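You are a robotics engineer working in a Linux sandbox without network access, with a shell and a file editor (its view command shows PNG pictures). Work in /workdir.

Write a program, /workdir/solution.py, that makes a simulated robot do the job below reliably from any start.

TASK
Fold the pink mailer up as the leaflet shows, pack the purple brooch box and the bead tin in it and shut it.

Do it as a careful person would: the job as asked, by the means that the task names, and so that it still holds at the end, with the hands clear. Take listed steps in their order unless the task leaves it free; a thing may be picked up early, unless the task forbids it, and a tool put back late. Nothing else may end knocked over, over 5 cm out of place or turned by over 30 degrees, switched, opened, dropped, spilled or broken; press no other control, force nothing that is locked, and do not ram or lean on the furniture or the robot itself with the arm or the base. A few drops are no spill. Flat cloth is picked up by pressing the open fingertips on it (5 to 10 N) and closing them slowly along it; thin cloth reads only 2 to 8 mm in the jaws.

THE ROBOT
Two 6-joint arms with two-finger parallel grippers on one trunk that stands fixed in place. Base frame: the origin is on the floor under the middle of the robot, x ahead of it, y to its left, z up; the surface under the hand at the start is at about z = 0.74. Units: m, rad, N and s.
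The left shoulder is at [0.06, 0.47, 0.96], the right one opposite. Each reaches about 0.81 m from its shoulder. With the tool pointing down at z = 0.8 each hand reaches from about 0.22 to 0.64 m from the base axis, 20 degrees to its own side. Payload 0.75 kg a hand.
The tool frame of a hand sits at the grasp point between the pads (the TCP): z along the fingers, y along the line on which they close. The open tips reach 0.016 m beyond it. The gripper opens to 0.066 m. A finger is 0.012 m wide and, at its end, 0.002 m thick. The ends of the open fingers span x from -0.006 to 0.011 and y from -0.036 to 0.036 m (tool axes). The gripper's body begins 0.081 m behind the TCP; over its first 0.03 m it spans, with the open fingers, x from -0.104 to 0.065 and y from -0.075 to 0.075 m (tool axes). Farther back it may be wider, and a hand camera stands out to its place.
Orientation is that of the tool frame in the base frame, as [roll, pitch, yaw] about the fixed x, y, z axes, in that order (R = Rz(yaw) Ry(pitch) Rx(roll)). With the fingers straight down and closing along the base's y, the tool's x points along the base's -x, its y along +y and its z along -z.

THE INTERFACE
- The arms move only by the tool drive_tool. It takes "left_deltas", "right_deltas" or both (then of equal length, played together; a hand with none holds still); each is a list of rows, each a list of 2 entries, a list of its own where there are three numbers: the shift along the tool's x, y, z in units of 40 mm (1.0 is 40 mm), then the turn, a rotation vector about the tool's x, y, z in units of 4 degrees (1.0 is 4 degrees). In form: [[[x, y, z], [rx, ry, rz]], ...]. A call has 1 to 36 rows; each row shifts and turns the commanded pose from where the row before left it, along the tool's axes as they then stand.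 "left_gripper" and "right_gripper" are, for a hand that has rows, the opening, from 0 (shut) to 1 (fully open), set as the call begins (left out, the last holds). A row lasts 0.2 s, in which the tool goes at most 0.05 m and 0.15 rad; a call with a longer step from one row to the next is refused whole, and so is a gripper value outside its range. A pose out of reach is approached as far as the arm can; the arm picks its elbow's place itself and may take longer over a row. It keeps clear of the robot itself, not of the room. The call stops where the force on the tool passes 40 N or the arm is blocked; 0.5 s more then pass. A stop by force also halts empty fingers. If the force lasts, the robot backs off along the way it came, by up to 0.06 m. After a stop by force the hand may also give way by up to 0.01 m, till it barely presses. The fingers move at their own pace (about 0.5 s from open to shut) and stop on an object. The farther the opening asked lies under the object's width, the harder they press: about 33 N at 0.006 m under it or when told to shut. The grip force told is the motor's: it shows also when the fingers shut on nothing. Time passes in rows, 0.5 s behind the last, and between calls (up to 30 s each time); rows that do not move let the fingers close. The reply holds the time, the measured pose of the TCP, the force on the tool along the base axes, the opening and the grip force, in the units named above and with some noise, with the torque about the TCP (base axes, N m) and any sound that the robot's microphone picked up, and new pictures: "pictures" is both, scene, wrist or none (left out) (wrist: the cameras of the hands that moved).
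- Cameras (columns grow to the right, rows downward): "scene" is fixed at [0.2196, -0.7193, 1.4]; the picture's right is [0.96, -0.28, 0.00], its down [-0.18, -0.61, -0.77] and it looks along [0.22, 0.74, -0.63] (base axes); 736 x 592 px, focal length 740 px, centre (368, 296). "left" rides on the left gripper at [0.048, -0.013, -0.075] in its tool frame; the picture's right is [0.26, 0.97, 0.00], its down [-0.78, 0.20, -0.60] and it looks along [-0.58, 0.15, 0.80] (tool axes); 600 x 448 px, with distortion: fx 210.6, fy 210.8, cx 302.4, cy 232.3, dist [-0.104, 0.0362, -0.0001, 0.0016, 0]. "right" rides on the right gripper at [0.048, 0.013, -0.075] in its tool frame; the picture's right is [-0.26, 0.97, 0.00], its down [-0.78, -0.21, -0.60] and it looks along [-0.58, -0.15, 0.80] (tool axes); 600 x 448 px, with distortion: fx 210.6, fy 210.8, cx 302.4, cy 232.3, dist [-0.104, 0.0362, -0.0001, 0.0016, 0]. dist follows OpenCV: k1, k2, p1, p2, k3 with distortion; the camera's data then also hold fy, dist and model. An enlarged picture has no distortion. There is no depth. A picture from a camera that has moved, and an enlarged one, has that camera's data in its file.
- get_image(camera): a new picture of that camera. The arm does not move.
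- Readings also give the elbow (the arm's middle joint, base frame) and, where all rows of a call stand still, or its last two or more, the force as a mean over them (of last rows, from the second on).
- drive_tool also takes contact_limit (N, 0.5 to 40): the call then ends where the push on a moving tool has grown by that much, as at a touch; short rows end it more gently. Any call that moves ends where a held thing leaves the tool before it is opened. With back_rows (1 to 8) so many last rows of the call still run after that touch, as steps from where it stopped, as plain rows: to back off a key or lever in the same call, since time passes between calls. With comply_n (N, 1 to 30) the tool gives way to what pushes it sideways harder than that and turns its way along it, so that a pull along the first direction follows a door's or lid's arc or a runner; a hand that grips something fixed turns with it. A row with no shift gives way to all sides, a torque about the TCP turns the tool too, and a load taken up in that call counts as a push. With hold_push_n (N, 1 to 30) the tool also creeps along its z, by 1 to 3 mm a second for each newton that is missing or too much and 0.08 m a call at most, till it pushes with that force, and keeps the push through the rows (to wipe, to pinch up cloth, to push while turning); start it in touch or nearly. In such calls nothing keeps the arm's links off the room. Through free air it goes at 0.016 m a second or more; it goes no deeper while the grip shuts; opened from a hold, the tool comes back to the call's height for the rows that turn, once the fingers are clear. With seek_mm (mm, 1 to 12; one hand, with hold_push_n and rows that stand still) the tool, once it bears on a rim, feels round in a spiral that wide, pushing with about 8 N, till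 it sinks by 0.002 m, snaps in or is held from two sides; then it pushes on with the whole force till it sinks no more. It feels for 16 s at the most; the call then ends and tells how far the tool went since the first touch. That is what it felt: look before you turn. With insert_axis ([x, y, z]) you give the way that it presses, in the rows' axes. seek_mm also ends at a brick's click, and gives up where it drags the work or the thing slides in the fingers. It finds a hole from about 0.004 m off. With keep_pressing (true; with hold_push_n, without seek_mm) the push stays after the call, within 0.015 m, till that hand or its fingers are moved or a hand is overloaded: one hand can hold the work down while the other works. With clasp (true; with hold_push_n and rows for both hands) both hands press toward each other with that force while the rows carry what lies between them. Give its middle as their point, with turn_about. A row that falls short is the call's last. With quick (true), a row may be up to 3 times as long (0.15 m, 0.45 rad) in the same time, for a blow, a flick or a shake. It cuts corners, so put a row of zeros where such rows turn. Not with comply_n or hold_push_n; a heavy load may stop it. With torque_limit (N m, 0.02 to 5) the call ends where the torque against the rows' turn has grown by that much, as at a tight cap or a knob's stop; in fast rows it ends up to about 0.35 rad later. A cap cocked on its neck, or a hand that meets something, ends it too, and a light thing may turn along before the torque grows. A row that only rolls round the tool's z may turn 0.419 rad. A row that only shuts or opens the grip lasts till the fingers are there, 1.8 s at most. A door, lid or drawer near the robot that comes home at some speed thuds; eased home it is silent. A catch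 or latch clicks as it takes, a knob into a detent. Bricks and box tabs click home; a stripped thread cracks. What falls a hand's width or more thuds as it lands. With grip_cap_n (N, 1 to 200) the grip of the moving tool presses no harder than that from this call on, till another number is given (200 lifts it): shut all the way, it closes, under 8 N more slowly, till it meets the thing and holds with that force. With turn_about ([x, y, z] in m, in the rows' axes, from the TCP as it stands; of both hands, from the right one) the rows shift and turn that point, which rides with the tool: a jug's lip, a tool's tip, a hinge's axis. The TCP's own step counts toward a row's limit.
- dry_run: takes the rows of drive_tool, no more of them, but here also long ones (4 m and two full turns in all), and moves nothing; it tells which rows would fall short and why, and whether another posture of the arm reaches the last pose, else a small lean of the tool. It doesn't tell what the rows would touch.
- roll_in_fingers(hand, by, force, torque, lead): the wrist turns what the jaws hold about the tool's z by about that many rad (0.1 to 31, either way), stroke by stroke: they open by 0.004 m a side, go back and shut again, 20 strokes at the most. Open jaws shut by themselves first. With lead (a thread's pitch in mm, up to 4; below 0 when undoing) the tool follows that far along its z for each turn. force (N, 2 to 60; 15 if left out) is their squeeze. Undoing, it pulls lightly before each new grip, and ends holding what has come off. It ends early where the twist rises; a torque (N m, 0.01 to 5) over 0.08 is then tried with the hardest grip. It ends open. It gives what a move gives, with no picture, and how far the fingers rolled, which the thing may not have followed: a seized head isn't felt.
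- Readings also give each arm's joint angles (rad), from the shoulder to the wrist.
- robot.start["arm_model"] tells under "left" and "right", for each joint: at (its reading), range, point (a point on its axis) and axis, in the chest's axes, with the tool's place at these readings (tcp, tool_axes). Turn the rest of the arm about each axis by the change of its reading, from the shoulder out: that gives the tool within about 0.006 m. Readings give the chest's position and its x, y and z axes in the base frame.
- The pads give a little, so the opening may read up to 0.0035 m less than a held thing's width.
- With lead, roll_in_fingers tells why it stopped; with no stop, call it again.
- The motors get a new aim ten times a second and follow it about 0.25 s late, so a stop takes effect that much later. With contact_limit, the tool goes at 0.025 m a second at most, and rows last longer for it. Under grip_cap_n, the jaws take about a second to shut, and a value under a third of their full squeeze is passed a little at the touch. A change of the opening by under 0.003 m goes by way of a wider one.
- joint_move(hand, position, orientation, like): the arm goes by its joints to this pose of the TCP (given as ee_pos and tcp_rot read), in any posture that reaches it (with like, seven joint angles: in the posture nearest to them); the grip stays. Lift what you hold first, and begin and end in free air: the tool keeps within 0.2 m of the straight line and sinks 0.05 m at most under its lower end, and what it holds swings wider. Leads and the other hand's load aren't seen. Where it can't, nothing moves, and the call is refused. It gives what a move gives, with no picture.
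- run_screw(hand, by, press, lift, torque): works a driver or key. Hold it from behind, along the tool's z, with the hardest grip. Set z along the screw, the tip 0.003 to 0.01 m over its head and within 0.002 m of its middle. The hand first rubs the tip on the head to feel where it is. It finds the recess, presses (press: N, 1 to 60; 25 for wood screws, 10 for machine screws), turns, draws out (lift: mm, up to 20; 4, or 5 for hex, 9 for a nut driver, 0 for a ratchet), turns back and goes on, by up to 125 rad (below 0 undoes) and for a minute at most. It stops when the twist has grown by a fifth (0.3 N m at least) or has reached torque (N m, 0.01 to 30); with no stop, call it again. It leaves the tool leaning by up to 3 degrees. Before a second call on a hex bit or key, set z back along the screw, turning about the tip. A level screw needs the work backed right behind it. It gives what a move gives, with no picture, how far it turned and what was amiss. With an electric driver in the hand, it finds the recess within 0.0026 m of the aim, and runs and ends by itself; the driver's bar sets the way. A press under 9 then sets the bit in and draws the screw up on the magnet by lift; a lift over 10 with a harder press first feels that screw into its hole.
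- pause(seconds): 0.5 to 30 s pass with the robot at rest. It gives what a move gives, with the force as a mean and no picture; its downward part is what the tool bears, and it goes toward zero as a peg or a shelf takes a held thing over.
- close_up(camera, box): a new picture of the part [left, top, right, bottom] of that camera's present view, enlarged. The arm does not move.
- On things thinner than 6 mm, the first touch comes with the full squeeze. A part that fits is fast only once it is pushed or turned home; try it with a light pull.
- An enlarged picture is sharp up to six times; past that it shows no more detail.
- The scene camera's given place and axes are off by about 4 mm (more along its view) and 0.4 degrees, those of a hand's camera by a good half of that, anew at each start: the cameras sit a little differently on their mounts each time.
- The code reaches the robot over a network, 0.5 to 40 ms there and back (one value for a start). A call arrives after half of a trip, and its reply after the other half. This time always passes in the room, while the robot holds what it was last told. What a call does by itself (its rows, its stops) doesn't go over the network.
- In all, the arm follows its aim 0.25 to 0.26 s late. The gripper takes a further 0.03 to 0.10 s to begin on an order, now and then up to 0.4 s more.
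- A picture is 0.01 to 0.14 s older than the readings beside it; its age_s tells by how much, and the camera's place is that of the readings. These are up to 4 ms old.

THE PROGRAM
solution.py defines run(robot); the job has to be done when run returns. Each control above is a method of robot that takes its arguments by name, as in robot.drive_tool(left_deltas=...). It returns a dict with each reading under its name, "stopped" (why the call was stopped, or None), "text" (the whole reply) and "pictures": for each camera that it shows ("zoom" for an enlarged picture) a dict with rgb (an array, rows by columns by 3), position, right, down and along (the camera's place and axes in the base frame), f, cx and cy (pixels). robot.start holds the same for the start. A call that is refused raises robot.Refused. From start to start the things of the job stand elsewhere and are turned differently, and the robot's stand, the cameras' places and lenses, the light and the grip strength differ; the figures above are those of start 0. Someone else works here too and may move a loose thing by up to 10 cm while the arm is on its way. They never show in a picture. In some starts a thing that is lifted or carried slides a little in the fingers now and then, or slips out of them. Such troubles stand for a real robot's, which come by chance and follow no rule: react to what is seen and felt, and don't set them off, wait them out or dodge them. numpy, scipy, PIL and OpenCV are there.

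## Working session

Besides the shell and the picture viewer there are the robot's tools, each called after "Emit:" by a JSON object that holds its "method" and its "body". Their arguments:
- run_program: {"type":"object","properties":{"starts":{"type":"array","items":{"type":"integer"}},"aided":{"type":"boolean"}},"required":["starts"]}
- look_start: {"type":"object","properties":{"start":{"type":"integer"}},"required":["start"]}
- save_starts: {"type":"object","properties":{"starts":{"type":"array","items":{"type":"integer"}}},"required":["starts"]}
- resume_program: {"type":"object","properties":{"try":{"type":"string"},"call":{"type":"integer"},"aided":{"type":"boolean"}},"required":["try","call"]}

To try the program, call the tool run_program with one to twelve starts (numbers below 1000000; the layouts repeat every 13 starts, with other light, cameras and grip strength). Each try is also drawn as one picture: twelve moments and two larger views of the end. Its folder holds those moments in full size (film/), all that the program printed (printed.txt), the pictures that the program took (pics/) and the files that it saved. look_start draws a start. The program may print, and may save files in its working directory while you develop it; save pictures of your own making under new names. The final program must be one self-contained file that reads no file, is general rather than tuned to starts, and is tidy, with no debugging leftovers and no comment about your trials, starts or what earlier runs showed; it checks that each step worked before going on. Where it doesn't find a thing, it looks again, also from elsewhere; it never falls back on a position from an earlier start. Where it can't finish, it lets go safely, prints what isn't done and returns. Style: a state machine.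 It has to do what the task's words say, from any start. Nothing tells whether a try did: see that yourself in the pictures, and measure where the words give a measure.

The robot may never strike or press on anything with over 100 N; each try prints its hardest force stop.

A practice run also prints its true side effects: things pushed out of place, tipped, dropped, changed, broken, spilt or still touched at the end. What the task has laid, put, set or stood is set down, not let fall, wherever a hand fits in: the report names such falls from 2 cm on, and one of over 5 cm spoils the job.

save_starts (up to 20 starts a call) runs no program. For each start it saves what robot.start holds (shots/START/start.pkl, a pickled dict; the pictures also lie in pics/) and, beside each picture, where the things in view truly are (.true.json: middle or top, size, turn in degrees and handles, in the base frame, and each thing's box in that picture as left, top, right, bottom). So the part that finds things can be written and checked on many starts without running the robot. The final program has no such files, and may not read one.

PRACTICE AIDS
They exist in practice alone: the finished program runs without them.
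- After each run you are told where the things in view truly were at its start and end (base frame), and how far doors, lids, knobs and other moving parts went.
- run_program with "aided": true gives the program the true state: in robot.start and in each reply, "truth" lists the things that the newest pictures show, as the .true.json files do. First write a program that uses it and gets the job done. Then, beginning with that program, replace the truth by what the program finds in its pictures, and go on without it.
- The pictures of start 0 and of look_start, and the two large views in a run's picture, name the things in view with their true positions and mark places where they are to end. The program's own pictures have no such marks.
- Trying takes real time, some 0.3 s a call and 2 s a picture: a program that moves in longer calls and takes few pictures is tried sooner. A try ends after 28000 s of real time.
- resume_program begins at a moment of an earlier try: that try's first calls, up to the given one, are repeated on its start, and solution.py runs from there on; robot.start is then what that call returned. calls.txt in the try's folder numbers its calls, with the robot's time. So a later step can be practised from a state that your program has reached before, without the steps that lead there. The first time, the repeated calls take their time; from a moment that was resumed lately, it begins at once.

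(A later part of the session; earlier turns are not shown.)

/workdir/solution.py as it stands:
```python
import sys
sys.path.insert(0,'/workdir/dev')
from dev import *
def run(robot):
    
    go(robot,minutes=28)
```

```bash
cd /workdir; cat src/p6_steps.py
```

```text
# ---------------------------------------------------------------- the steps of the job

EAR_IN = 66
HOVER = 110
SLOTS = {"brooch box": (-29, -4), "bead tin": (33, -4)}


def gripping(lean):
    """A grip across a thing whose length lies along y, the wrist leaning toward its near end."""
    return at((0, -30 * lean, 6), tool((0, -lean, 1), V))


class Job(Watcher):

    def __init__(self, robot):
        super().__init__(robot)
        self.load = None
        self.set_in = set()

    def slide_to(self, x, force=6):
        """Drags the mailer under both hands till it lies square, so far ahead of the robot; it trails a little."""
        arms, goal = self.arms, on_table(x, 0, -90)
        spots = [(195, 0), (195, 40)] + ([(135, 90), (120, 198)] if self.angles["back"] < 10 else [])
        for side in SIDES:
            spot = max(np.multiply(spots, (side, 1)), key=lambda spot: min(280, apply(arms.frame, (*spot, 0))[0]))
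            self.hold(side, spot, leaning(side, 8, 20), force)
        start, held = arms.frame, {side: arms.wanted(side) for side in SIDES}
        paths = {side: [inverse(start) @ blend(start, goal, share) @ held[side] for share in sweep(0, 1.12, 0.25)]
                 for side in SIDES}
        push = {side: force * (0.55 * unit(paths[side][-1][:3, 3] - held[side][:3, 3]) - Z) for side in SIDES}
        arms.move(paths, step=7, swing=2, push=push, stay=1)
        arms.frame = goal
        self.note('slid')
        self.rise(*SIDES)

    def take_wing(self):
        """Gets the jaws round the lid's left wing."""
        arms, root, length = self.arms, np.array([-WING_ROOT, 198, 0]), WING_TIP - WING_ROOT
        shape = self.angles["back"], self.angles["lid"], self.angles["wing", LEFT]
        if shape[0] > 20:
            self.travel({LEFT: self.on_wing(*shape, 95)}, grip={LEFT: 44})
            arms.move({LEFT: self.on_wing(*shape)})
            arms.move({LEFT: self.on_wing(*shape)}, grip={LEFT: 0}, stay=3)
        else:
            self.hold(RIGHT, (60, 198), leaning(RIGHT, 35))
            if shape[2] < 16:
                self.pry(LEFT, root, -U, length, -V, 40)
                self.rise(LEFT, height=60)
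            on_arc = self.scoop(LEFT, root, -U, length, tool(leaning(LEFT, 48), V))
            arms.move({LEFT: [on_arc(15), on_arc(30)]}, step=6, push={LEFT: NO_PUSH})
            self.angles["wing", LEFT] = 34
            arms.move({LEFT: self.on_wing(0, 0, 36, 30)}, grip={LEFT: 26})
            arms.move({LEFT: self.on_wing(0, 0, 36)}, grip={LEFT: 0}, stay=3)
            self.rise(RIGHT, height=30)
        self.note('gripped')
        if not 1.1 < arms.width(LEFT) < 5:
            raise Trouble("the wing is not between the jaws")

    @staticmethod
    def on_wing(wall, lid, wing, depth=18):
        pose = folded({"back": wall, "lid": lid, ("wing", LEFT): wing})["wing", LEFT]
        return pose @ at((-WING_ROOT - depth, 198, CARD / 2), tool((-cos(10), sin(10), 0), V))

    def crease_back(self, top=158):
        """Swings the lid over by its wing and presses the back wall so far that it stands upright when let go."""
        arms = self.arms

        def swung(wall):
            lid = np.interp(wall, (60, 110, 145, 165), (0, -15, -18, -26))
            return self.on_wing(wall, lid, np.interp(wall, (0, 80, 120, 150), (36, 8, 0, -15)))

        def on_wall(wall):
            return at(apply(folded({"back": wall})["back"], (30, HALF_DEPTH + 50, 0)), tool(leaning(RIGHT, 18, 25), Z))

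        def swing(start, end, push):
            arms.move({LEFT: [swung(wall) for wall in sweep(start, end, 10)]}, step=12, push={LEFT: push})

        self.hold(RIGHT, (-10, -36), leaning(RIGHT, 24, 0), entry=(0, 0, 25))
        swing(min(self.angles["back"], 59), 60, -2 * V + Z)
        swing(60, 108, -3 * V - Z)
        arms.move({LEFT: swung(110)}, push={LEFT: -3 * V - 5 * Z}, stay=2)
        self.rise(RIGHT, height=12)
        self.note('free')
        self.shift(RIGHT, (220, -15, 90))
        swing(110, 148, -2 * V - 5 * Z)
        self.note('over')
        arms.move({RIGHT: [place((170, 15, 70)) @ on_wall(130), place((0, 8, 25)) @ on_wall(130)]}, step=30)
        arms.move({RIGHT: [on_wall(140), on_wall(150), on_wall(top)], LEFT: [swung(148), swung(150), swung(top)]}, step=8,
                  push={RIGHT: -5 * Z, LEFT: -2 * Z})
        self.note('top')
        self.insist(RIGHT, [V, Z], 7)
        self.note('top')
        arms.move({RIGHT: place((0, 8, 25)) @ on_wall(130), LEFT: swung(148)}, push={RIGHT: NO_PUSH, LEFT: -2 * V - 3 * Z})
        self.shift(RIGHT, (190, 10, 45), step=30)
        swing(148, 95, NO_PUSH)
        ahead = on_table(436, 8, -86)
        arms.move({LEFT: inverse(arms.frame) @ ahead @ swung(95)}, step=14, swing=2)
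        arms.frame = ahead
        arms.move({LEFT: swung(95)}, grip={LEFT: 40}, stay=2)
        arms.move({LEFT: self.on_wing(95, -10, 5, 85)})
        self.angles.update({"back": 85, "lid": 0, ("wing", LEFT): 5, ("back ear", LEFT): -14, ("back ear", RIGHT): -14})

    def raise_back(self):
        self.take_wing()
        self.crease_back()

    def crease_front(self, top=144):
        arms, length = self.arms, 60.3
        root = np.array([36, -HALF_DEPTH, 0])
        self.hold(RIGHT, (86, 14), leaning(RIGHT, 42, 0), 21, entry=(45, -20, 50))
        if self.angles["front"] < 16:
            self.pry(LEFT, root, -V, length, -U, 48, 11)
        on_arc = self.scoop(LEFT, root, -V, length, tool(leaning(LEFT, 33, -62), -U), depth=10)
        self.note('under')
        self.work(LEFT, [on_arc(angle) for angle in sweep(0, 60, 10)], 2 * Z + 2 * V, step=7)
        self.note('60')
        self.work(LEFT, [on_arc(angle) for angle in sweep(60, 110)], 4.5 * V, step=8)
        self.note('110')
        self.work(LEFT, [on_arc(angle) for angle in sweep(110, top, 10)], 3 * V - 5 * Z, step=8)
        self.note('top')
        self.insist(LEFT, [Z], 7)
        self.note('top')
        self.work(LEFT, [on_arc(angle) for angle in sweep(top, 70)], NO_PUSH, step=10)
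        self.angles.update({"front": 88, ("front ear", LEFT): -15, ("front ear", RIGHT): -15})
        self.rise(LEFT, height=90)
        self.let_go(RIGHT, (45, -20, 45))

    def fold_ear(self, side, end, top=142):
        """Pushes an ear of the front (end -1) or back wall round its upright crease."""
        arms, name = self.arms, ("front ear" if end < 0 else "back ear", side)
        wall = self.angles["front" if end < 0 else "back"]
        height = 15
        hinge = np.array([side * EAR_ROOT, end * (HALF_DEPTH + height / np.tan(np.radians(wall))), height])

        axes = tool(leaning(side, 52, -17), -V) if end > 0 else tool(leaning(side, 35), Z)

        def behind(angle, radius=43, off=5):
            way = side * cos(angle) * U - end * sin(angle) * V
            return at(hinge + radius * way + off * (side * sin(angle) * U + end * cos(angle) * V), axes)

        first = min(self.angles[name], 0) - 10
        start = behind(first, off=22)
        self.travel({side: place(65 * Z + 55 * side * U) @ start}, grip={side: 0})
        arms.move({side: start})
        arms.move({side: [behind(angle) for angle in sweep(first, top)]}, step=10)
        self.note('top')
        arms.wait(4)
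        arms.move({side: [behind(angle) for angle in sweep(top, 55, 30)]}, step=14)
        self.angles[name] = 80
        self.shift(side, (side * 70, 0, 65))

    def fold_ears(self, side):
        self.hold(-side, (-side * 20, -20), leaning(-side, 21))
        for end, name in (1, "back ear"), (-1, "front ear"):
            if self.angles[name, side] < EAR_IN:
                self.fold_ear(side, end)
        self.rise(-side)

    @staticmethod
    def on_flap(side, outer, roll, panel, reach, v=-33):
        """A point on the outside of a side flap, `reach` from its pair of top creases."""
        top = np.interp(roll, (0, 80, 180), (0, 60, 90))
        pose = folded({("outer", side): outer, ("top", side): top, ("inner", side): roll - top})[panel, side]
        return apply(pose, (side * (INNER_ROOT + reach if panel == "inner" else TOP_ROOT - reach), v, 0))

    def raise_flap(self, side):
        """Brings a side flap up and over with one finger, so that it stays standing."""
        arms, way = self.arms, side * U
        root, length = np.array([side * HALF_WIDTH, -4, 0]), INNER_TIP - HALF_WIDTH
        axes = tool(leaning(side, 48) - 0.2 * V, -V)
        tip = finger(axes, way)
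        if apply(folded(self.angles)["inner", side], (side * INNER_TIP, 0, 0))[2] < 16:
            self.pry(side, root + 64.4 * way, way, length - 64.4, -V, 55)
        self.scoop(side, root, way, length - 4, axes)
        shapes = (5, 20), (16, 22), (30, 28), (45, 42), (58, 60), (68, 78)
        path = [at(self.on_flap(side, *shape, "inner", 46, -4), axes, tip) for shape in shapes]
        self.work(side, path, -way, step=10)
        arms.wait(4)
        self.work(side, [place(12 * Z) @ path[-1], place(125 * way + 35 * Z) @ path[-1]], NO_PUSH)
        self.angles.update(flap(side, 42, 60))

    def roll_flap(self, side):
        """Pinches the flap over the ears till its tabs are home."""
        arms, way = self.arms, side * U
        axes = tool(leaning(side, 56) - 0.2 * V, -V)
        tip = finger(axes, Z)
        self.travel({side: at((side * 195, -33, 103), axes, tip)}, grip={side: OPEN})
        shapes = (46, 31), (60, 38), (72, 46), (82, 55)
        self.work(side, [at(self.on_flap(side, *shape, "inner", 51), axes, tip) for shape in shapes], -way, step=10)
        for roll, depth, reach, down in ((68, 22, 47, 2), (82, 22, 39, 2), (95, 20, 30, 2), (108, 18, 23, 2),
                                         (120, 17, 19, 2), (134, 19, 21, 5), (148, 24, 25, 5)):
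            outer, inner = self.on_flap(side, 89, roll, "outer", depth), self.on_flap(side, 89, roll, "inner", reach)
            pose = at((outer + inner) / 2, tool(side * unit(np.cross(V, inner - outer)) - 0.2 * V, -V))
            self.work(side, pose, -way - down * Z, step=8, grip={side: min(OPEN, np.linalg.norm(inner - outer) - 1)})

        def pinch(width, lean, down, opening, **options):
            pose = at((side * (99.7 - width / 2), -33, 26), tool(leaning(side, lean) - 0.2 * V, -V))
            self.work(side, pose, -down * Z, step=5, swing=3, grip={side: opening}, **options)

        pinch(21, 0, 4, 21)
        pinch(10, 8, 0, 5, stay=2)
        pinch(10, -5, 8, 7, stay=2)
        pinch(10, 0, 0, 26, stay=1)
        self.rise(side, height=85)
        self.angles.update({("outer", side): 90, ("top", side): 80, ("inner", side): 100,
                            ("back ear", side): 90, ("front ear", side): 90})

    def seat_flap(self, side):
        """Presses on top of a rolled side wall."""
        arms, spot = self.arms, (side * 92, -12)
        axes = tool(Z + 0.1 * side * U - 0.25 * V, -V)
        arms.move({side: at((*spot, 85), axes)}, grip={side: 0}, stay=2)
        level = self.land(side, spot, axes, 66)
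        for force in 8, 14:
            arms.move({side: at((*spot, level - 1), axes)}, push={side: -force * Z}, stay=3)
        self.note(f'seated {level:.1f}')
        self.rise(side, height=90)

    def fold_side(self, side):
        self.hold(-side, (-side * 24, -18), leaning(-side, 21))
        if self.angles["outer", side] < 30:
            self.raise_flap(side)
            self.note('raised')
        self.roll_flap(side)
        self.seat_flap(side)
        self.let_go(-side, (-side * 10, 0, 85))

    def carry_to(self, x):
        """Moves the mailer by a finished side wall till it stands square, so far ahead of the robot."""
        arms, goal, side = self.arms, on_table(x, 0, -90), RIGHT if self.locked(RIGHT) else LEFT
        pose = at((side * 95, -22, 44), tool(Z - 0.3 * V, -V))
        self.travel({side: place(50 * Z - 15 * V) @ pose}, grip={side: 40})
        arms.move({side: pose})
        arms.move({side: pose}, grip={side: 0}, stay=3)
        arms.move({side: inverse(arms.frame) @ goal @ pose}, step=8, swing=3, stay=1)
        arms.frame = goal
        arms.move({side: pose}, grip={side: 40}, stay=2)
        self.shift(side, 50 * Z - 15 * V)

    def on_panel(self, name, changes, spot, back, camera):
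        """A pose with the fingers in a panel's plane; spot and directions are those of the flat blank."""
        return folded({**self.angles, **changes})[name] @ at((*spot, CARD / 2), tool((*back, 0), np.r_[camera, 0]))

    def bend_wings(self, top=85, lean=32):
        """Takes both wings between the jaws and turns them forward."""
        arms = self.arms

        def held(side, angle, out=0):
            back = np.array([side * sin(lean), cos(lean)])
            return self.on_panel(("wing", side), {("wing", side): angle}, (side * 121, 200) + out * back, back, (side, 0))

        first = {side: self.angles["wing", side] for side in SIDES}
        self.travel({side: held(side, first[side], 60) for side in SIDES}, grip={side: 44 for side in SIDES})
        arms.move({side: held(side, first[side]) for side in SIDES})
        arms.move({side: held(side, first[side]) for side in SIDES}, grip={side: 0 for side in SIDES}, stay=3)
        arms.move({side: [held(side, angle) for angle in np.linspace(first[side], top, 7)] for side in SIDES}, swing=5)
        arms.wait(4)
        arms.move({side: [held(side, angle) for angle in sweep(top, 50)] for side in SIDES})
        self.angles.update({("wing", side): 45 for side in SIDES})
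        arms.move({side: held(side, 50) for side in SIDES}, grip={side: 30 for side in SIDES}, stay=2)
        arms.move({side: held(side, 50, 55) for side in SIDES})

    def crease_wing(self, side):
        """Pinches a wing toward the lid, one finger behind the lid, so that it stays square."""
        lid, axes = folded(self.angles)["lid"], tool((side * sin(58), cos(58), 0), V)

        def astride(u, ahead, behind):
            return lid @ at((side * u, 196, CARD / 2 + (ahead - behind) / 2), axes)

        def go(u, ahead, behind, push, **options):
            self.work(side, astride(u, ahead, behind), -side * push * U, grip={side: ahead + behind}, **options)

        self.hold(-side, (-side * 22, -12), unit((-side * 0.08, -0.2, 1)), camera=V, entry=(0, -17, 85))
        self.travel({side: astride(165, 28, 16)}, grip={side: 44})
        go(112, 28, 16, 0, step=12)
        go(88, 34, 10, 2.5, step=6)
        go(68, 31, 3, 3, step=6)
        go(54, 15, 2, 1.5, step=4, stay=2)
        self.note('pinched')
        self.arms.wait(3)
        go(68, 32, 10, 0, step=6)
        go(150, 32, 14, 0)
        self.angles["wing", side] = 88
        self.let_go(-side, (0, -20, 80))

    def hold_rim(self, side, force=14):
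        """Pins the mailer by the top of a finished side wall, clear of the lid's way."""
        self.hold(side, (side * 94.5, -22), leaning(side, 48), force, entry=(side * 25, 0, 35), level=66, camera=-V)

    def bend_tuck(self, side=RIGHT, top=92, lean=24):
        """Takes the tuck flap between the jaws and turns it forward."""
        arms, back = self.arms, np.array([side * sin(lean), cos(lean)])

        def held(angle, out=0):
            return self.on_panel("tuck", {"tuck": angle}, (side * 36, 274) + out * back, back, (side, 0))

        first = self.angles["tuck"]
        self.hold_rim(-side)
        self.travel({side: place(side * 85 * U) @ held(first, 10)}, grip={side: 44})
        arms.move({side: held(first)})
        arms.move({side: held(first)}, grip={side: 0}, stay=3)
        arms.move({side: [held(angle) for angle in sweep(first, top)]}, swing=5)
        arms.wait(3)
        arms.move({side: [held(angle) for angle in sweep(top, 52)]})
        self.angles["tuck"] = 50
        arms.move({side: held(52)}, grip={side: 30}, stay=2)
        arms.move({side: held(52, 55)})
        self.let_go(-side, (-side * 30, 0, 30))

    def grip_on(self, side, pose, leans=(0.2,)):
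        """The way round to take a thing, and the grip in its frame, that leave the hand most room and freedom."""
        hand, obstacles = self.arms.hands[side], cKDTree(self.card())

        def merit(choice):
            try:
                postures = [hand.posture(place(height * Z) @ choice[0] @ choice[1]) for height in (25, HOVER)]
            except Trouble:
                return -np.inf
            return min(hand.room(postures[0], obstacles), *map(hand.freedom, postures)) - 20 * abs(choice[1][1, 2] - 0.2)

        return max(((pose @ place(axes=turn(Z, flip)), gripping(lean)) for lean in leans for flip in (0, 180)), key=merit)

    def pick(self, thing, leans=(0.2,)):
        """Looks at a thing from straight above and lifts it a little; gives the hand's side and its grip."""
        arms, pose = self.arms, self.places[thing]
        for _ in range(4):
            side = RIGHT if pose[1, 3] < 0 else LEFT
            expected, grip = self.grip_on(side, pose, leans)
            self.travel({side: place(HOVER * Z) @ inverse(arms.frame) @ expected @ grip}, grip={side: OPEN}, stay=1)
            above = self.views = [self.view(self.cameras[side])]
            middle = self.find(thing)[:2, 3]
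            pose, score = search_thing(self.views, thing, middle - 8, middle + 8, 1)
            pose = min(pose, pose @ place(axes=turn(Z, 180)), key=lambda pose: gap(pose, expected)[1])
            self.note(f'hover {thing} {score:.2f}', pose)
            if self.views is above and max(gap(pose, expected)) < 14:
                break
        else:
            raise Trouble(f"the {thing} does not stay where it is seen")
        held = inverse(arms.frame) @ pose @ grip
        arms.move({side: [place(35 * Z) @ held, held]}, step=15, stay=1)
        arms.move({side: held}, grip={side: 0}, stay=4)
        self.check_load(side, thing)
        self.load = side
        self.shift(side, 14 * Z, step=7)
        return side, grip

    def check_load(self, side, thing):
        if abs(self.arms.width(side) - THINGS[thing][0] + 2) > 5:
            raise Slip(f"the {thing} is not square between the jaws")

    def set_down(self, side, pose):
        """Lowers what a hand holds the last few millimetres and opens the jaws a little."""
        arms = self.arms
        arms.move({side: place(-Z) @ pose}, step=4, push={side: -3 * Z}, stay=1)
        arms.move({side: place(-Z) @ pose}, grip={side: min(OPEN, arms.width(side) + 10)}, push={side: NO_PUSH}, stay=3)
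        self.load = None

    def park(self, thing):
        """Sets a thing down beside the room that the folding needs."""
        side, grip = self.pick(thing)
        card, hand = cKDTree(self.card()), self.arms.hands[side]
        spot = max(((400, -side * y, TABLE) for y in (395, 440, 490)), key=lambda spot: min(card.query(spot)[0], 105))
        start, end = self.arms.wanted(side), inverse(self.arms.frame) @ place(spot, turn(Z, 90)) @ grip
        track = hand.between(hand.joints, hand.posture(self.arms.frame @ place(14 * Z) @ end))
        poses = [inverse(self.arms.frame) @ hand.pose(joints) for joints in track]
        self.arms.move({side: [place((start[2, 3] - pose[2, 3]) * Z) @ pose for pose in poses]}, step=25)
        self.check_load(side, thing)
        self.set_down(side, end)
        self.places[thing] = place(spot, turn(Z, 90))
        self.rise(side, height=70)

    def pack(self, thing):
        arms = self.arms
        side, grip = self.pick(thing)
        end = place((*SLOTS[thing], CARD)) @ grip
        self.rise(side, height=45)
        self.travel({side: place((side * 150 - end[0, 3], -70, 90)) @ end})
        self.check_load(side, thing)
        arms.move({side: [place((0, -25, 85)) @ end, place((0, -6, 50)) @ end, place(8 * Z) @ end]}, step=18)
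        self.check_load(side, thing)
        self.set_down(side, end)
        self.note('set')
        arms.move({side: [place((0, -6, 50)) @ end, place((0, -30, 95)) @ end]})
        self.set_in.add(thing)

    def shut_lid(self, side=RIGHT):
        """Pinches the corner of lid and tuck flap, leads the flap in behind the front wall and presses the lid down."""
        arms = self.arms

        def contacts(rise, tuck, back):
            self.angles.update({"back": back, "lid": 180 - back - rise, "tuck": tuck})
            poses = folded(self.angles)
            return apply(poses["lid"], (side * 20, TUCK_ROOT - 35, 0)), apply(poses["tuck"], (side * 20, TUCK_ROOT + 36, 0))

        def pinching(rise, tuck, back=87):
            on_lid, on_tuck = contacts(rise, tuck, back)
            outward, lean = unit(np.cross(U, on_lid - on_tuck)), np.interp(rise, (35, 80), (10, 54))
            axes = tool(outward * cos(lean) + side * U * sin(lean), side * U)
            return at((on_lid + on_tuck) / 2, axes), min(OPEN, np.linalg.norm(on_lid - on_tuck)), outward

        def pressing(rise, tilt):
            axes = turn(U, tilt) @ tool(leaning(side, 10), side * U)
            return at(contacts(rise, 90, 87)[0], axes, finger(axes, V, width))

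        rise = 180 - self.angles["back"] - self.angles["lid"]
        self.hold_rim(-side)
        pose, width, outward = pinching(rise, self.angles["tuck"], self.angles["back"])
        self.travel({side: place(18 * outward + 110 * side * U) @ pose}, grip={side: OPEN})
        arms.move({side: [place(14 * outward + 15 * side * U) @ pose, place(4 * outward) @ pose]}, step=14)
        for stage in (min(rise, 82), 58), (70, 66), (58, 76), (47, 87), (38, 97), (32, 105), (26, 105), (20, 100):
            pose, width, outward = pinching(*stage)
            self.work(side, pose, -2.5 * outward, step=8, swing=5, grip={side: width})
            self.note(f'{stage[0]:.0f}')
        self.work(side, [pressing(17, 20), pressing(14, -8)], -3 * Z, step=6, swing=5)
        self.note('turned')
        self.work(side, pressing(0, -8), -7 * Z, step=5, stay=2)
        self.note('down')
        arms.wait(8)
        self.rise(side, height=130)
        self.note('free')
        self.let_go(-side, (-side * 30, 0, 60))
```

```bash
cd /workdir; cat src/p5_looks.py src/p7_machine.py
```

```text
# ---------------------------------------------------------------- looking

# Viewpoints of the right hand: fingertips, way to the wrist, way to the camera. The left hand mirrors them.
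SURVEY = [((125, -40, 190), (0.35, -0.35, 1), V), ((150, 40, 110), leaning(1, 45), V),
          ((150, 100, 90), leaning(1, 40, -12), U), ((150, 130, 110), leaning(1, 25, 20), U),
          ((120, 140, 120), leaning(1, 20, 30), -V), ((150, 20, 100), leaning(1, 48, -12), -V),
          ((130, 20, 130), leaning(1, 12, -50), -V), ((160, 0, 120), leaning(1, 20, -40), U),
          ((270, -20, 190), (0.2, -0.2, 1), V + U)]
LOOKS = [[((190, 8, 185), (0.45, 0, 1), U), ((140, -105, 200), (0.15, -0.6, 1), 0.3 * U - V)],
         [((230, -40, 200), (0.45, -0.2, 1), U - 0.5 * V), ((125, -75, 230), (0.35, -0.45, 1), V)],
         [((220, 25, 260), (0.4, 0, 1), U), ((190, -90, 290), (0.2, -0.4, 1), 0.6 * U - V)]]
SEARCHES = [((320, -30, 220), (0.1, -0.35, 1), -V), ((280, -40, 240), (0.35, -0.45, 1), V + 1.2 * U),
            ((420, 30, 250), (0.1, -0.1, 1), -V), ((150, -60, 250), (0.35, -0.45, 1), V)]


class Watcher(Folder):
    """Keeps track of the mailer and of the things to pack."""

    def __init__(self, robot):
        super().__init__(robot)
        self.cameras = {side: Camera(NAME[side], robot.start, hand) for side, hand in self.arms.hands.items()}
        self.scene = Camera("scene", robot.start)
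        self.views = [View(camera, robot.start["pictures"][camera.name]) for camera in (self.scene, *self.cameras.values())]
        self.whole_scene = self.views[0]
        self.places = {}

    def view(self, camera):
        return View(camera, self.arms.robot.get_image(camera=camera.name)["pictures"][camera.name])

    def close_view(self):
        """The part of the scene that the mailer can fill, enlarged."""
        room = np.vstack([block((-250, -140, 0), (250, 310, 0), 500), block((-150, -20, 300), (150, 160, 300), 500)])
        pixels = np.clip(self.whole_scene.project(apply(self.arms.frame, room)), 0, self.whole_scene.size)
        box = np.r_[pixels.min(0), pixels.max(0)].astype(int).tolist()
        if min(box[2] - box[0], box[3] - box[1]) < 60:
            return self.view(self.scene)
        return View(self.scene, self.arms.robot.close_up(camera="scene", box=box)["pictures"]["zoom"])

    def views_from(self, frame, viewpoint):
        """Takes both hands to a viewpoint that is given in `frame`, and a picture with each."""
        poses = {}
        for side in SIDES:
            tip, back, camera = np.multiply(viewpoint, (side, 1, 1))
            poses[side] = inverse(self.arms.frame) @ frame @ at(tip, tool(back, camera))
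        self.travel(poses, grip={side: OPEN for side in SIDES}, stay=2)
        return [self.view(camera) for camera in self.cameras.values()]

    def survey(self):
        """Finds the flat blank, views it from many sides and calibrates arms and cameras on it."""
        self.arms.align()
        for side, hand in self.arms.hands.items():
            hand.offsets, hand.shift, self.cameras[side].error = np.zeros(6), np.zeros(3), np.zeros(6)
        self.arms.frame = search_place(self.views, on_table(340, 50, -90), {}, 220, 60, 20)
        x, y, _ = coordinates(self.arms.frame)
        frame = on_table(np.clip(x, 290, 340), np.clip(y / 3, -35, 35), -90)
        views = [view for viewpoint in SURVEY for view in self.views_from(frame, viewpoint)]
        self.views = [self.view(self.scene)] + views[-4:]
        views.append(self.close_view())
        frame = search_place(views[::3], self.arms.frame, {}, 30, 10, 8)
        self.arms.frame, shares = calibrate([self.scene, *self.cameras.values()], views, frame)
        self.note(f'survey {np.round(shares, 2).tolist()}', False)
        if np.sort(shares)[2] < 0.55:
            raise Trouble("the views of the blank do not agree")
        for thing in THINGS:
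            self.find(thing)

    def locked(self, side):
        return self.angles["outer", side] > 80 and self.angles["top", side] + self.angles["inner", side] > 160

    def look(self):
        """Measures the mailer's place and all its creases; where they aren't found, again from elsewhere."""
        loose = [side for side in SIDES if not self.locked(side)]
        parts = ["back", "front"] * (len(loose) == 2) + ["lid", "tuck"]
        parts += [(name, side) for name in ("outer", "wing") for side in SIDES]
        parts += [(name, side) for name in ("back ear", "front ear") for side in loose]
        self.arms.align()
        for viewpoints in LOOKS:
            x, y, yaw = coordinates(self.arms.frame)
            frame = on_table(np.clip(x, 340, 440), np.clip(y / 2, -50, 50), np.clip(yaw, -98, -82))
            self.views = [view for viewpoint in viewpoints for view in self.views_from(frame, viewpoint)]
            self.views.append(self.close_view())
            fits = []
            for distance, swing, step in (0, 0, 8), (40, 12, 8), (140, 40, 14):
                frame = search_place(self.views, self.arms.frame, self.angles, distance, swing, step)
                fits.append(fit_mailer(self.views, frame, self.angles, parts))
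                if fits[-1][2] > 0.82:
                    break
            frame, angles, share = max(fits, key=lambda fit: fit[2])
            self.fitted(frame, angles, [fit[2] for fit in fits])
            if share > 0.4:
                self.arms.frame, self.angles = frame, angles
            if share > 0.7:
                return
        raise Trouble("the mailer is not to be seen as it should be")

    def sighted(self, thing):
        """Whether the last views show a thing; its pose is noted."""
        pose, score = search_thing(self.views, thing, (150, -560), (640, 640), 3)
        if score > 0.42:
            self.places[thing] = pose
        return score > 0.42

    def find(self, thing):
        """A thing's pose, from the last views or else from new ones."""
        viewpoints = iter(SEARCHES)
        while not self.sighted(thing):
            viewpoint = next(viewpoints, None)
            if viewpoint is None:
                raise Trouble(f"the {thing} is not to be seen")
            self.views = self.views_from(on_table(330, 0, -90), viewpoint) + [self.view(self.scene)]
        return self.places[thing]
# ---------------------------------------------------------------- the state machine

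class State(Enum):
    SURVEY = "find the blank"
    LOOK = "see how the mailer stands"
    CLEAR = "move the things clear of the blank"
    SLIDE = "slide the mailer into reach"
    BACK_WALL = "raise the back wall"
    FRONT_WALL = "raise the front wall"
    EARS = "fold the ears in"
    SIDE_WALL = "roll the side walls over the ears"
    CARRY = "set the mailer straight"
    WINGS = "bend the lid's wings"
    WING = "crease the lid's wings"
    TUCK = "bend the tuck flap"
    PACK = "pack the brooch box and the bead tin"
    SHUT = "shut the lid"
    DONE = "done"


class Machine(Job):
    """Each state does one step; then the mailer is looked at, and what is seen decides the next state."""

    TRIES = 5

    def __init__(self, robot):
        super().__init__(robot)
        self.tries = Counter()

    def misplaced(self, x, *leeway):
        return np.any(np.abs(np.subtract(coordinates(self.arms.frame), (x, 0, -90))) > leeway)

    def in_the_way(self, thing):
        self.sighted(thing)
        x, y, z = self.places[thing][:3, 3]
        return abs(y) < 335 or x < 290 or cKDTree(self.card()).query((x, y, z))[0] < 70

    def packed(self, thing):
        middle = self.arms.frame[:2, 3]
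        pose, score = search_thing(self.views, thing, middle - 70, middle + 70, 2, CARD)
        inside = np.all(np.abs(apply(inverse(self.arms.frame), pose[:3, 3])[:2]) < (70, 40))
        self.note(f'packed {thing} {apply(inverse(self.arms.frame), pose[:3, 3]).round()} {score:.2f}', False)
        return thing in self.set_in and inside and score > 0.3

    def next_state(self):
        """The first step that is still to be done, with what it is to be done to."""
        angles, loose = self.angles, [side for side in SIDES if not self.locked(side)]
        if loose:
            for thing in THINGS:
                if self.in_the_way(thing):
                    return State.CLEAR, thing
        if len(loose) == 2:
            if angles["back"] < 72:
                return (State.SLIDE, 305) if self.misplaced(306, 11, 25, 6) else (State.BACK_WALL,)
            if angles["front"] < 70:
                return (State.SLIDE, 418) if self.misplaced(418, 22, 35, 10) else (State.FRONT_WALL,)
        if loose and self.misplaced(420, 45, 50, 16):
            if len(loose) == 1:
                return State.CARRY, 420
            if max(angles["outer", side] for side in SIDES) < 15:
                return State.SLIDE, 425
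        for side in loose:
            if min(angles["back ear", side], angles["front ear", side]) < EAR_IN and angles["outer", side] < 30:
                return State.EARS, side
        for side in loose:
            return State.SIDE_WALL, side
        if angles["lid"] > 84 and len(self.set_in) == len(THINGS):
            return State.DONE,
        if self.misplaced(380, 25, 30, 9):
            return State.CARRY, 380
        if min(angles["wing", side] for side in SIDES) < 30:
            return State.WINGS,
        for side in SIDES:
            if angles["wing", side] < 80:
                return State.WING, side
        if angles["tuck"] < 38:
            return State.TUCK,
        for thing in THINGS:
            if not self.packed(thing):
                return State.PACK, thing
        return State.SHUT,

    def release(self):
        """Sets down what is carried, lets go of the card and draws both hands back."""
        arms = self.arms
        if self.load and arms.width(self.load) > 30:
            self.set_down(self.load, place((8 - self.tip(self.load)[2]) * Z) @ arms.wanted(self.load))
        self.load = None
        for side in sorted(SIDES, key=lambda side: arms.hands[side].push[2], reverse=True):
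            opening = min(OPEN, arms.width(side) + 25) if arms.width(side) > 1 else 0
            for back in 0, 45, 45:
                try:
                    arms.move({side: arms.wanted(side) @ place(-back * Z)}, grip={side: opening}, push={side: NO_PUSH}, stay=1)
                except Trouble as trouble:
                    print(f"While drawing back: {trouble}.")
        arms.align()

    def act(self, state, *what):
        """Carries out one state and gives the next."""
        if state is State.LOOK:
            self.look()
            return self.next_state()
        {State.SURVEY: self.survey, State.CLEAR: self.park, State.SLIDE: self.slide_to,
         State.BACK_WALL: self.raise_back, State.FRONT_WALL: self.crease_front, State.EARS: self.fold_ears,
         State.SIDE_WALL: self.fold_side, State.CARRY: self.carry_to, State.WINGS: self.bend_wings,
         State.WING: self.crease_wing, State.TUCK: self.bend_tuck, State.PACK: self.pack,
         State.SHUT: self.shut_lid}[state](*what)
        return State.LOOK,

    def run(self, step=(State.SURVEY,)):
        while step[0] is not State.DONE:
            self.entered(step)
            state = step[0]
            self.tries[step] += 1
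            if self.tries[step] > self.TRIES:
                raise Trouble(f"I could not {state.value}")
            try:
                step = self.act(*step)
                self.tries[State.LOOK,] = 0
            except Trouble as trouble:
                print(f"Trying to {state.value}: {trouble}.")
                self.release()
                step = step if state is State.SURVEY else (State.LOOK,)


def run(robot):
    machine = Machine(robot)
    try:
        machine.run()
        print("The mailer is folded, packed and shut.")
    except Trouble as trouble:
        machine.release()
        print(f"The job is not finished: {trouble}.")
```

```bash
cd /workdir; cat src/p3_sight.py; cat usedev.sh; ls dev; cat dev/pr.py
```

```text
# ---------------------------------------------------------------- pictures

TABLE_TOP = block((200, -480, TABLE), (580, 600, TABLE), 15)


def ramp(value, low, high):
    return np.clip((value - low) / (high - low), 0, 1)


def pose_told(picture):
    return place(1000 * np.array(picture["position"]), np.c_[picture["right"], picture["down"], picture["along"]])


class Camera:
    """A camera's mount, on a hand or in the room, and how far it truly sits from there."""

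    def __init__(self, name, start, hand=None):
        self.name, self.hand, self.error = name, hand, np.zeros(6)
        self.mount = pose_told(start["pictures"][name])
        if hand:
            self.mount = inverse(hand.pose_read(start)) @ self.mount


class View:
    """A picture, with a vote by colour for each pixel: 1 for a thing, -1 against it, 0 where it may be hidden."""

    def __init__(self, camera, picture):
        self.camera, hand = camera, camera.hand
        self.joints = hand and hand.invert(pose_told(picture) @ inverse(camera.mount), hand.joints)
        self.focus = np.array([picture["f"], picture.get("fy", picture["f"])])
        self.centre = np.array([picture["cx"], picture["cy"]]) - 0.5
        self.distortion = np.array(picture.get("dist", np.zeros(5)), float)
        rgb = cv2.GaussianBlur(picture["rgb"].astype(np.float32), (0, 0), 0.6)
        red, green, blue = np.log(rgb + 8).transpose(2, 0, 1)
        self.size, self.shade, self.rosiness = np.array(red.shape[::-1]), green, rgb @ np.float32([1, -2, 1])
        bright, hue, glare = rgb.max(2), red + blue - 2 * green, ramp(rgb[..., 1], 185, 230)
        table = sample((green - blue) * (bright > 90) * (hue < 0.05), self.project(TABLE_TOP[None]))
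        yellow = green - blue - (np.median(table[table > 0.07]) if np.sum(table > 0.07) > 20 else 0.22)
        purple = ramp(-yellow, 0.43, 0.53) * ramp(blue - red, -0.15, -0.05) * ramp(hue, 0.3, 0.5)
        pink, bleached = (ramp(hue + more * glare, 0.1, 0.2) * ramp(bright, 65, 95) * (1 - purple) for more in (0.07, 0.15))
        wood = ramp(yellow, -0.11, -0.06) * ramp(bright, 50, 70) * (1 - pink)
        pale = ramp(bright, 110, 140) * (1 - pink) * (1 - wood) * (1 - purple)
        purple *= ramp(bright, 35, 55)
        self.votes = {"mailer": bleached - wood - pale * (1 - glare), "brooch box": purple - wood - pink - pale,
                      "bead tin": pale - wood - pink - purple}

    def pose(self):
        carrier = self.camera.hand.pose(self.joints) if self.camera.hand else np.eye(4)
        return carrier @ self.camera.mount @ nudge(self.camera.error)

    def project(self, points):
        """Pixels of points in the base frame; what lies behind the camera comes out far off the picture."""
        local = apply(inverse(self.pose()), points)
        depth = np.maximum(local[..., 2], 0.3 * np.abs(local[..., :2]).max(-1) + 1)
        x, y = local[..., 0] / depth, local[..., 1] / depth
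        k1, k2, p1, p2, k3 = self.distortion
        square = x * x + y * y
        gain = 1 + square * (k1 + square * (k2 + square * k3)) + 2 * (p1 * y + p2 * x)
        return np.stack([x * gain + p2 * square, y * gain + p1 * square], -1) * self.focus + self.centre

    def rays(self, pixels):
        """The directions of pixels in the base frame, scaled to a depth of 1."""
        flat = cv2.undistortPoints(((pixels - self.centre) / self.focus)[:, None], np.eye(3), self.distortion)[:, 0]
        return np.c_[flat, np.ones(len(flat))] @ self.pose()[:3, :3].T

    def vote(self, thing, points):
        return sample(self.votes[thing], self.project(points))


def sample(image, pixels):
    return cv2.remap(image, pixels.astype(np.float32), None, cv2.INTER_LINEAR)


# ---------------------------------------------------------------- fitting the mailer to pictures

def stencil(outline):
    """A mask of a panel with a pixel to the millimetre, and the place of its first pixel."""
    corner = np.floor(np.min(outline, 0)) - 2
    mask = np.zeros(np.int32(np.max(outline, 0) - corner + 3)[::-1], np.uint8)
    return cv2.fillPoly(mask, [np.int32(16 * (outline - corner))], 1, shift=4) > 0, corner


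def rim(outline, spacing=6):
    """Points along a panel's edges, each with the edge's direction, anticlockwise."""
    outline = np.array(outline, np.float32)
    outline = outline if cv2.contourArea(outline, True) > 0 else outline[::-1]
    points = []
    for start, end in zip(outline, np.roll(outline, -1, 0)):
        count = int(np.linalg.norm(end - start) / spacing)
        points += [np.r_[start + (end - start) * (k + 0.5) / count, 0, unit(end - start), 0] for k in range(count)]
    return np.array(points)


STENCILS = {name: stencil(outline) for name, (_, _, _, outline) in PANELS.items()}
RIMS = {name: rim(outline) for name, (_, _, _, outline) in PANELS.items()}


def cast(eye, rays, name, pose):
    """The depth at which each ray meets a panel's near face, infinite where it misses."""
    mask, corner = STENCILS[name]
    eye, (along_u, along_v, along_z) = apply(inverse(pose), eye), np.float32(pose[:3, :3].T) @ rays
    depth = np.float32(CARD * (eye[2] > 0) - eye[2]) / (along_z + np.float32(1e-7))
    column = np.clip(depth * along_u + np.float32(eye[0] - corner[0] + 0.5), 0, mask.shape[1] - 1).astype(np.int32)
    line = np.clip(depth * along_v + np.float32(eye[1] - corner[1] + 0.5), 0, mask.shape[0] - 1).astype(np.int32)
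    return np.where(mask[line, column] & (depth > 0), depth, np.float32(np.inf))


def standing(frame, angles):
    return {name: frame @ pose for name, pose in folded(angles).items()}


class Outline:
    """The mailer's edges against what lies behind it, found in one view within `reach` pixels of where expected."""

    def __init__(self, view, poses, reach):
        eye = view.pose()[:3, 3]
        self.view = view
        self.points = {name: RIMS[name][:, :3] + Z * CARD * (apply(inverse(pose), eye)[2] > 0)
                       for name, pose in poses.items()}
        points = self.placed(poses)
        ways = np.vstack([RIMS[name][:, 3:] @ pose[:3, :3].T for name, pose in poses.items()])
        outward = np.vstack([np.cross(RIMS[name][:, 3:], Z) @ pose[:3, :3].T for name, pose in poses.items()])
        pixels = view.project(points)
        normals = (view.project(points + ways) - pixels)[:, ::-1] * (1, -1)
        spread = np.sum(normals * (view.project(points + outward) - pixels), 1) / (np.sum(normals ** 2, 1) + 1e-9)
        normals *= (np.sign(spread) / (np.linalg.norm(normals, axis=1) + 1e-9))[:, None]

        def covered(offset):
            rays = np.float32(view.rays(np.clip(pixels + offset * normals, 0, view.size)).T)
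            return np.any([cast(eye, rays, name, pose) < np.inf for name, pose in poses.items()], 0)

        free = ~covered(1.5) & ~covered(5) & covered(-3) & np.all((pixels > 4) & (pixels < view.size - 5), 1)
        steps = np.arange(-reach - 4, reach + 4.1, 0.5)
        lines = pixels[:, None] + steps[:, None] * normals[:, None]
        votes, each = sample(view.votes["mailer"], lines), np.arange(len(pixels))
        slope = -gaussian_filter1d(sample(view.rosiness, lines), 1.5, axis=1, order=1)
        best = 8 + np.argmax((slope * (np.roll(votes, 6, 1) > 0.3))[:, 8:-8], 1)
        before, peak, after = (slope[each, best + k] for k in (-1, 0, 1))
        offset = steps[best] + 0.25 * np.clip((before - after) / np.minimum(before - 2 * peak + after, -1e-9), -2, 2)
        self.found = free & (votes[each, best - 6] > 0.3) & (votes[each, best + 8] < -0.3)
        self.expected = np.sum(free & (np.abs(votes[:, [4, -5]]).min(1) > 0.3))
        self.edges, self.normals = (pixels + offset[:, None] * normals)[self.found], normals[self.found]

    def placed(self, poses):
        return np.vstack([apply(pose, self.points[name]) for name, pose in poses.items()])

    def misses(self, poses):
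        return np.sum((self.view.project(self.placed(poses)[self.found]) - self.edges) * self.normals, 1)


def fit_outlines(views, model, spreads, reaches):
    """Fits changes, each expected within its spread, so that the panels that model(changes) gives lie on the
    edges seen. Gives the changes and, by view, how many edge points agree and how many should."""
    changes, prior = np.zeros(len(spreads)), np.diag(np.power(spreads, -2.0))

    def misses(changes):
        poses = model(changes)
        return np.concatenate([outline.misses(poses) for outline in outlines])

    for reach in reaches:
        poses = model(changes)
        outlines = [Outline(view, poses, reach) for view in views]
        now, step = misses(changes), 0 * changes
        slopes = np.transpose([(misses(changes + small) - now) / 0.05 for small in 0.05 * np.eye(len(changes))])
        for scale in np.geomspace(reach, max(0.7, reach / 6), 8):
            weighted = slopes.T / (4 * scale ** 2 + 4 * (now + slopes @ step) ** 2)
            step = -np.linalg.solve(weighted @ slopes + prior, weighted @ now + prior @ changes)
        changes = changes + step
    poses = model(changes)
    return changes, np.array([(np.sum(np.abs(outline.misses(poses)) < 2), outline.expected) for outline in outlines]).T


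def moved(frame, change):
    return frame @ place((change[0], change[1], 0), turn(Z, change[2]))


def search_place(views, frame, angles, distance, swing, step=10):
    """The place near `frame` at which most of the mailer's panels would be seen pink."""
    points = np.vstack([apply(pose, FILLING[name]) for name, pose in folded(angles).items()])[::9]
    shifts = block((-distance, -distance, 0), (distance, distance, 0), step)
    best, most = frame, -np.inf
    for yaw in block([-swing], [swing], step / 2.5)[:, 0]:
        trials = apply(frame, shifts[:, None] + points @ turn(Z, yaw).T)
        scores = sum(view.vote("mailer", trials).sum(1) for view in views)
        if scores.max() > most:
            best, most = moved(frame, (*shifts[scores.argmax(), :2], yaw)), scores.max()
    return best


def calibrate(cameras, views, frame):
    """Fits the arms' joint offsets, the cameras' mounts and the blank's place to views of the flat blank."""
    hands = [camera.hand for camera in cameras if camera.hand]

    def model(changes):
        for camera, error in zip(cameras, changes[3:21].reshape(3, 6)):
            camera.error = error
        for hand, errors in zip(hands, changes[21:].reshape(2, 9)):
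            hand.offsets, hand.shift = np.radians(errors[:6]), errors[6:]
        return standing(moved(frame, changes), {})

    spreads = [[20, 20, 5]] + [[2.5] * 3 + [0.25] * 3 if camera.hand else [4, 4, 6, 0.4, 0.4, 0.4] for camera in cameras]
    spreads += [[0.6, 0.6, 1, 3, 3, 3, 6, 6, 2]] * 2
    changes, (agreeing, expected) = fit_outlines(views, model, np.concatenate(spreads), (30, 22, 15, 10, 6, 4, 3))
    return moved(frame, changes), agreeing / (expected + 5)


class Judge:
    """Scores shapes of the mailer: they should cover the pink pixels, and each panel should be of one shade."""

    def __init__(self, views, frame):
        self.bundles, self.depths = [], {}
        for view in views:
            eye = view.pose()[:3, 3]
            middle = apply(frame, (0, 40, 70)) - eye
            pixels = block((1, 1), view.size - 2, max(3.5, 3.5 * view.focus[0] / np.linalg.norm(middle)))
            rays = view.rays(pixels)
            votes, shades = (np.nan_to_num(image[tuple(np.int32(pixels + 0.5).T[::-1])])
                             for image in (view.votes["mailer"], view.shade))
            near = np.linalg.norm(np.cross(rays, middle), axis=1) < 270 * np.linalg.norm(rays, axis=1)
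            keep = near & (np.abs(votes) > 0.3)
            self.bundles.append((eye, np.float32(rays[keep].T.copy()), votes[keep], shades[keep]))

    def layers(self, name, pose):
        if name not in self.depths or not np.array_equal(self.depths[name][0], pose):
            self.depths[name] = pose, [cast(eye, rays, name, pose) for eye, rays, _, _ in self.bundles]
        return self.depths[name][1]

    def score(self, poses):
        total = 0
        for depths, (_, _, votes, shades) in zip(zip(*[self.layers(*item) for item in poses.items()]), self.bundles):
            depths = np.array(depths)
            covered = depths.min(0) < np.inf
            pink = covered & (votes > 0)
            labels, shades = depths[:, pink].argmin(0), shades[pink]
            means = np.bincount(labels, shades) / (np.bincount(labels) + 1e-9)
            total += votes[covered].sum() - np.minimum(((shades - means[labels]) / 0.45) ** 2, 0.8).sum()
        return total


def flap(side, outer, roll):
    """The angles of a side flap's three creases, `roll` being the sum of the upper two."""
    top = np.interp(roll, (0, 80, 180), (0, 45, 82))
    return {("outer", side): outer, ("top", side): top, ("inner", side): roll - top}


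def shapes(part):
    """The angles that are tried for a crease, or for all of a side flap."""
    if part[0] == "outer":
        return [flap(part[1], outer, roll) for outer in range(0, 91, 15) for roll in range(0, 181, 20)]
    low, high = {"back": (0, 105), "front": (0, 110), "lid": (-25, 95)}.get(part, (-20, 110))
    low = -60 if "ear" in part[0] else low
    return [{part: angle} for angle in range(low, high + 1, 5 if part in ("back", "lid") else 10)]


def fit_mailer(views, frame, angles, parts):
    """Improves a guess at the mailer's place and shape, of which `parts` may be far off.
    Gives place, angles and the share of the edges that agree."""
    judge = Judge(views, frame)

    def model(changes):
        return standing(moved(frame, changes), {name: angles[name] + by for name, by in zip(CREASES, changes[3:])})

    for reaches in (16, 10), (6, 3, 3):
        for part in parts:
            trials = [angles] + [{**angles, **shape} for shape in shapes(part)]
            scores = [judge.score(standing(frame, trial)) for trial in trials]
            angles = trials[np.argmax(scores)] if max(scores) > scores[0] + 20 else angles
        spreads = [8, 8, 3] + [8 if name in parts or ("outer", name[1]) in parts else 2 for name in CREASES]
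        changes, (agreeing, expected) = fit_outlines(views, model, spreads, reaches)
        frame, angles = moved(frame, changes), {name: angles[name] + by for name, by in zip(CREASES, changes[3:])}
    return frame, angles, agreeing.sum() / (expected.sum() + 10)


# ---------------------------------------------------------------- finding the things to pack

THINGS = {"brooch box": (54, 75, (2, 18)), "bead tin": (46, 62, (17,))}    # width, length, heights of its colour


def search_thing(views, thing, low, high, step, level=0):
    """The pose, with its length along y, at which a thing's top fits the votes best, and how well, up to 1."""
    width, length, heights = THINGS[thing]
    x, y = np.meshgrid(*[np.arange(a - 50, b + 50, step) for a, b in zip(low, high)], indexing="ij")
    votes = np.array([np.min([view.vote(thing, np.dstack([x, y, 0 * x + TABLE + level + z])) for z in heights], 0)
                      for view in views])
    votes = np.float32(votes.sum(0) / np.maximum(1, np.abs(votes).sum(0)))
    margin = int(50 / step)
    patch, best, most = step * np.dstack(np.mgrid[-margin:margin + 1, -margin:margin + 1]), None, -np.inf
    for yaw in np.arange(0, 180, 2 * step):
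        beyond = np.max(np.abs(patch @ turn(Z, yaw)[:2, :2]) - (width / 2, length / 2), 2)
        bands = [np.float32(ramp(way * beyond, 0, step) * (np.abs(beyond) < 9)) for way in (-1, 1)]
        inside, around = [cv2.matchTemplate(votes, band / band.sum(), cv2.TM_CCORR) for band in bands]
        scores = (inside - around) / 4 + np.minimum(inside, -around) / 2
        if scores.max() > most:
            index, most = tuple(np.add(np.unravel_index(scores.argmax(), scores.shape), margin)), scores.max()
            best = place((x[index], y[index], TABLE + level), turn(Z, yaw))
    return best, most
#!/bin/bash
# usage: usedev.sh 'args to go'
cat > /workdir/solution.py <<F
import sys
sys.path.insert(0,'/workdir/dev')
from dev import *
def run(robot):
    $2
    go(robot,$1)
F
__pycache__
a1.py
a2.py
a3.py
a4.py
a5.py
a6.py
a7.py
a8.py
arm.py
b1.py
b10.py
b11.py
b2.py
b3.py
b4.py
b5.py
b6.py
b7.py
b8.pkl
b8.py
b9.py
blank.py
c1.py
c10.py
c2.py
c3.py
c4.py
c5.py
c6.py
c7.py
c8.py
c9.py
cal11.pkl
cal11b.pkl
cal3.pkl
d1.py
d2.py
d3.py
d4.py
d5.py
d6.py
d7.py
d8.py
d9.py
dev.py
dev_old.py
dry.py
ed.py
fake.py
k1.py
kin.py
lib.py
lk.py
pr.py
reach.py
refit.py
st.py
view.py
vp.py
from dev import *
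import re
def load(run):
    J=[]
    with open(f'/workdir/runs/{run}/joints.pkl','rb') as g:
        while True:
            try: J.append(pickle.load(g))
            except EOFError: break
    sts=sorted(glob.glob(f'/workdir/runs/{run}/st[0-9]*.pkl'))
    return J,{int(re.findall(r'st(\d+)\.pkl',f)[0]):f for f in sts}
if __name__=='__main__':
  run=sys.argv[1]; lo,hi=int(sys.argv[2]),int(sys.argv[3]); toward=np.array(eval(sys.argv[4])) if len(sys.argv)>4 else None
  J,sts=load(run)
  for j in J:
    if lo<=j['n']<=hi:
        d=pickle.load(open(sts[max(k for k in sts if k<j['n'])],'rb'))[0]; a=d['arms']; h=a.hands[j['side']]
        W=inverse(a.frame)@h.pose(j['want']); R=inverse(a.frame)@h.pose(j['read'])
        tip=TIP if toward is None or j['w']<30 else finger(W[:3,:3],toward,j['w'])
        print(j['n'],NAME[j['side']][0],'/'.join(j['names'][1:3]),apply(R,tip),'e',apply(R,tip)-apply(W,tip),'rot',rotation_vector(R[:3,:3]@W[:3,:3].T),'push',a.frame[:3,:3].T@j['push'])
```

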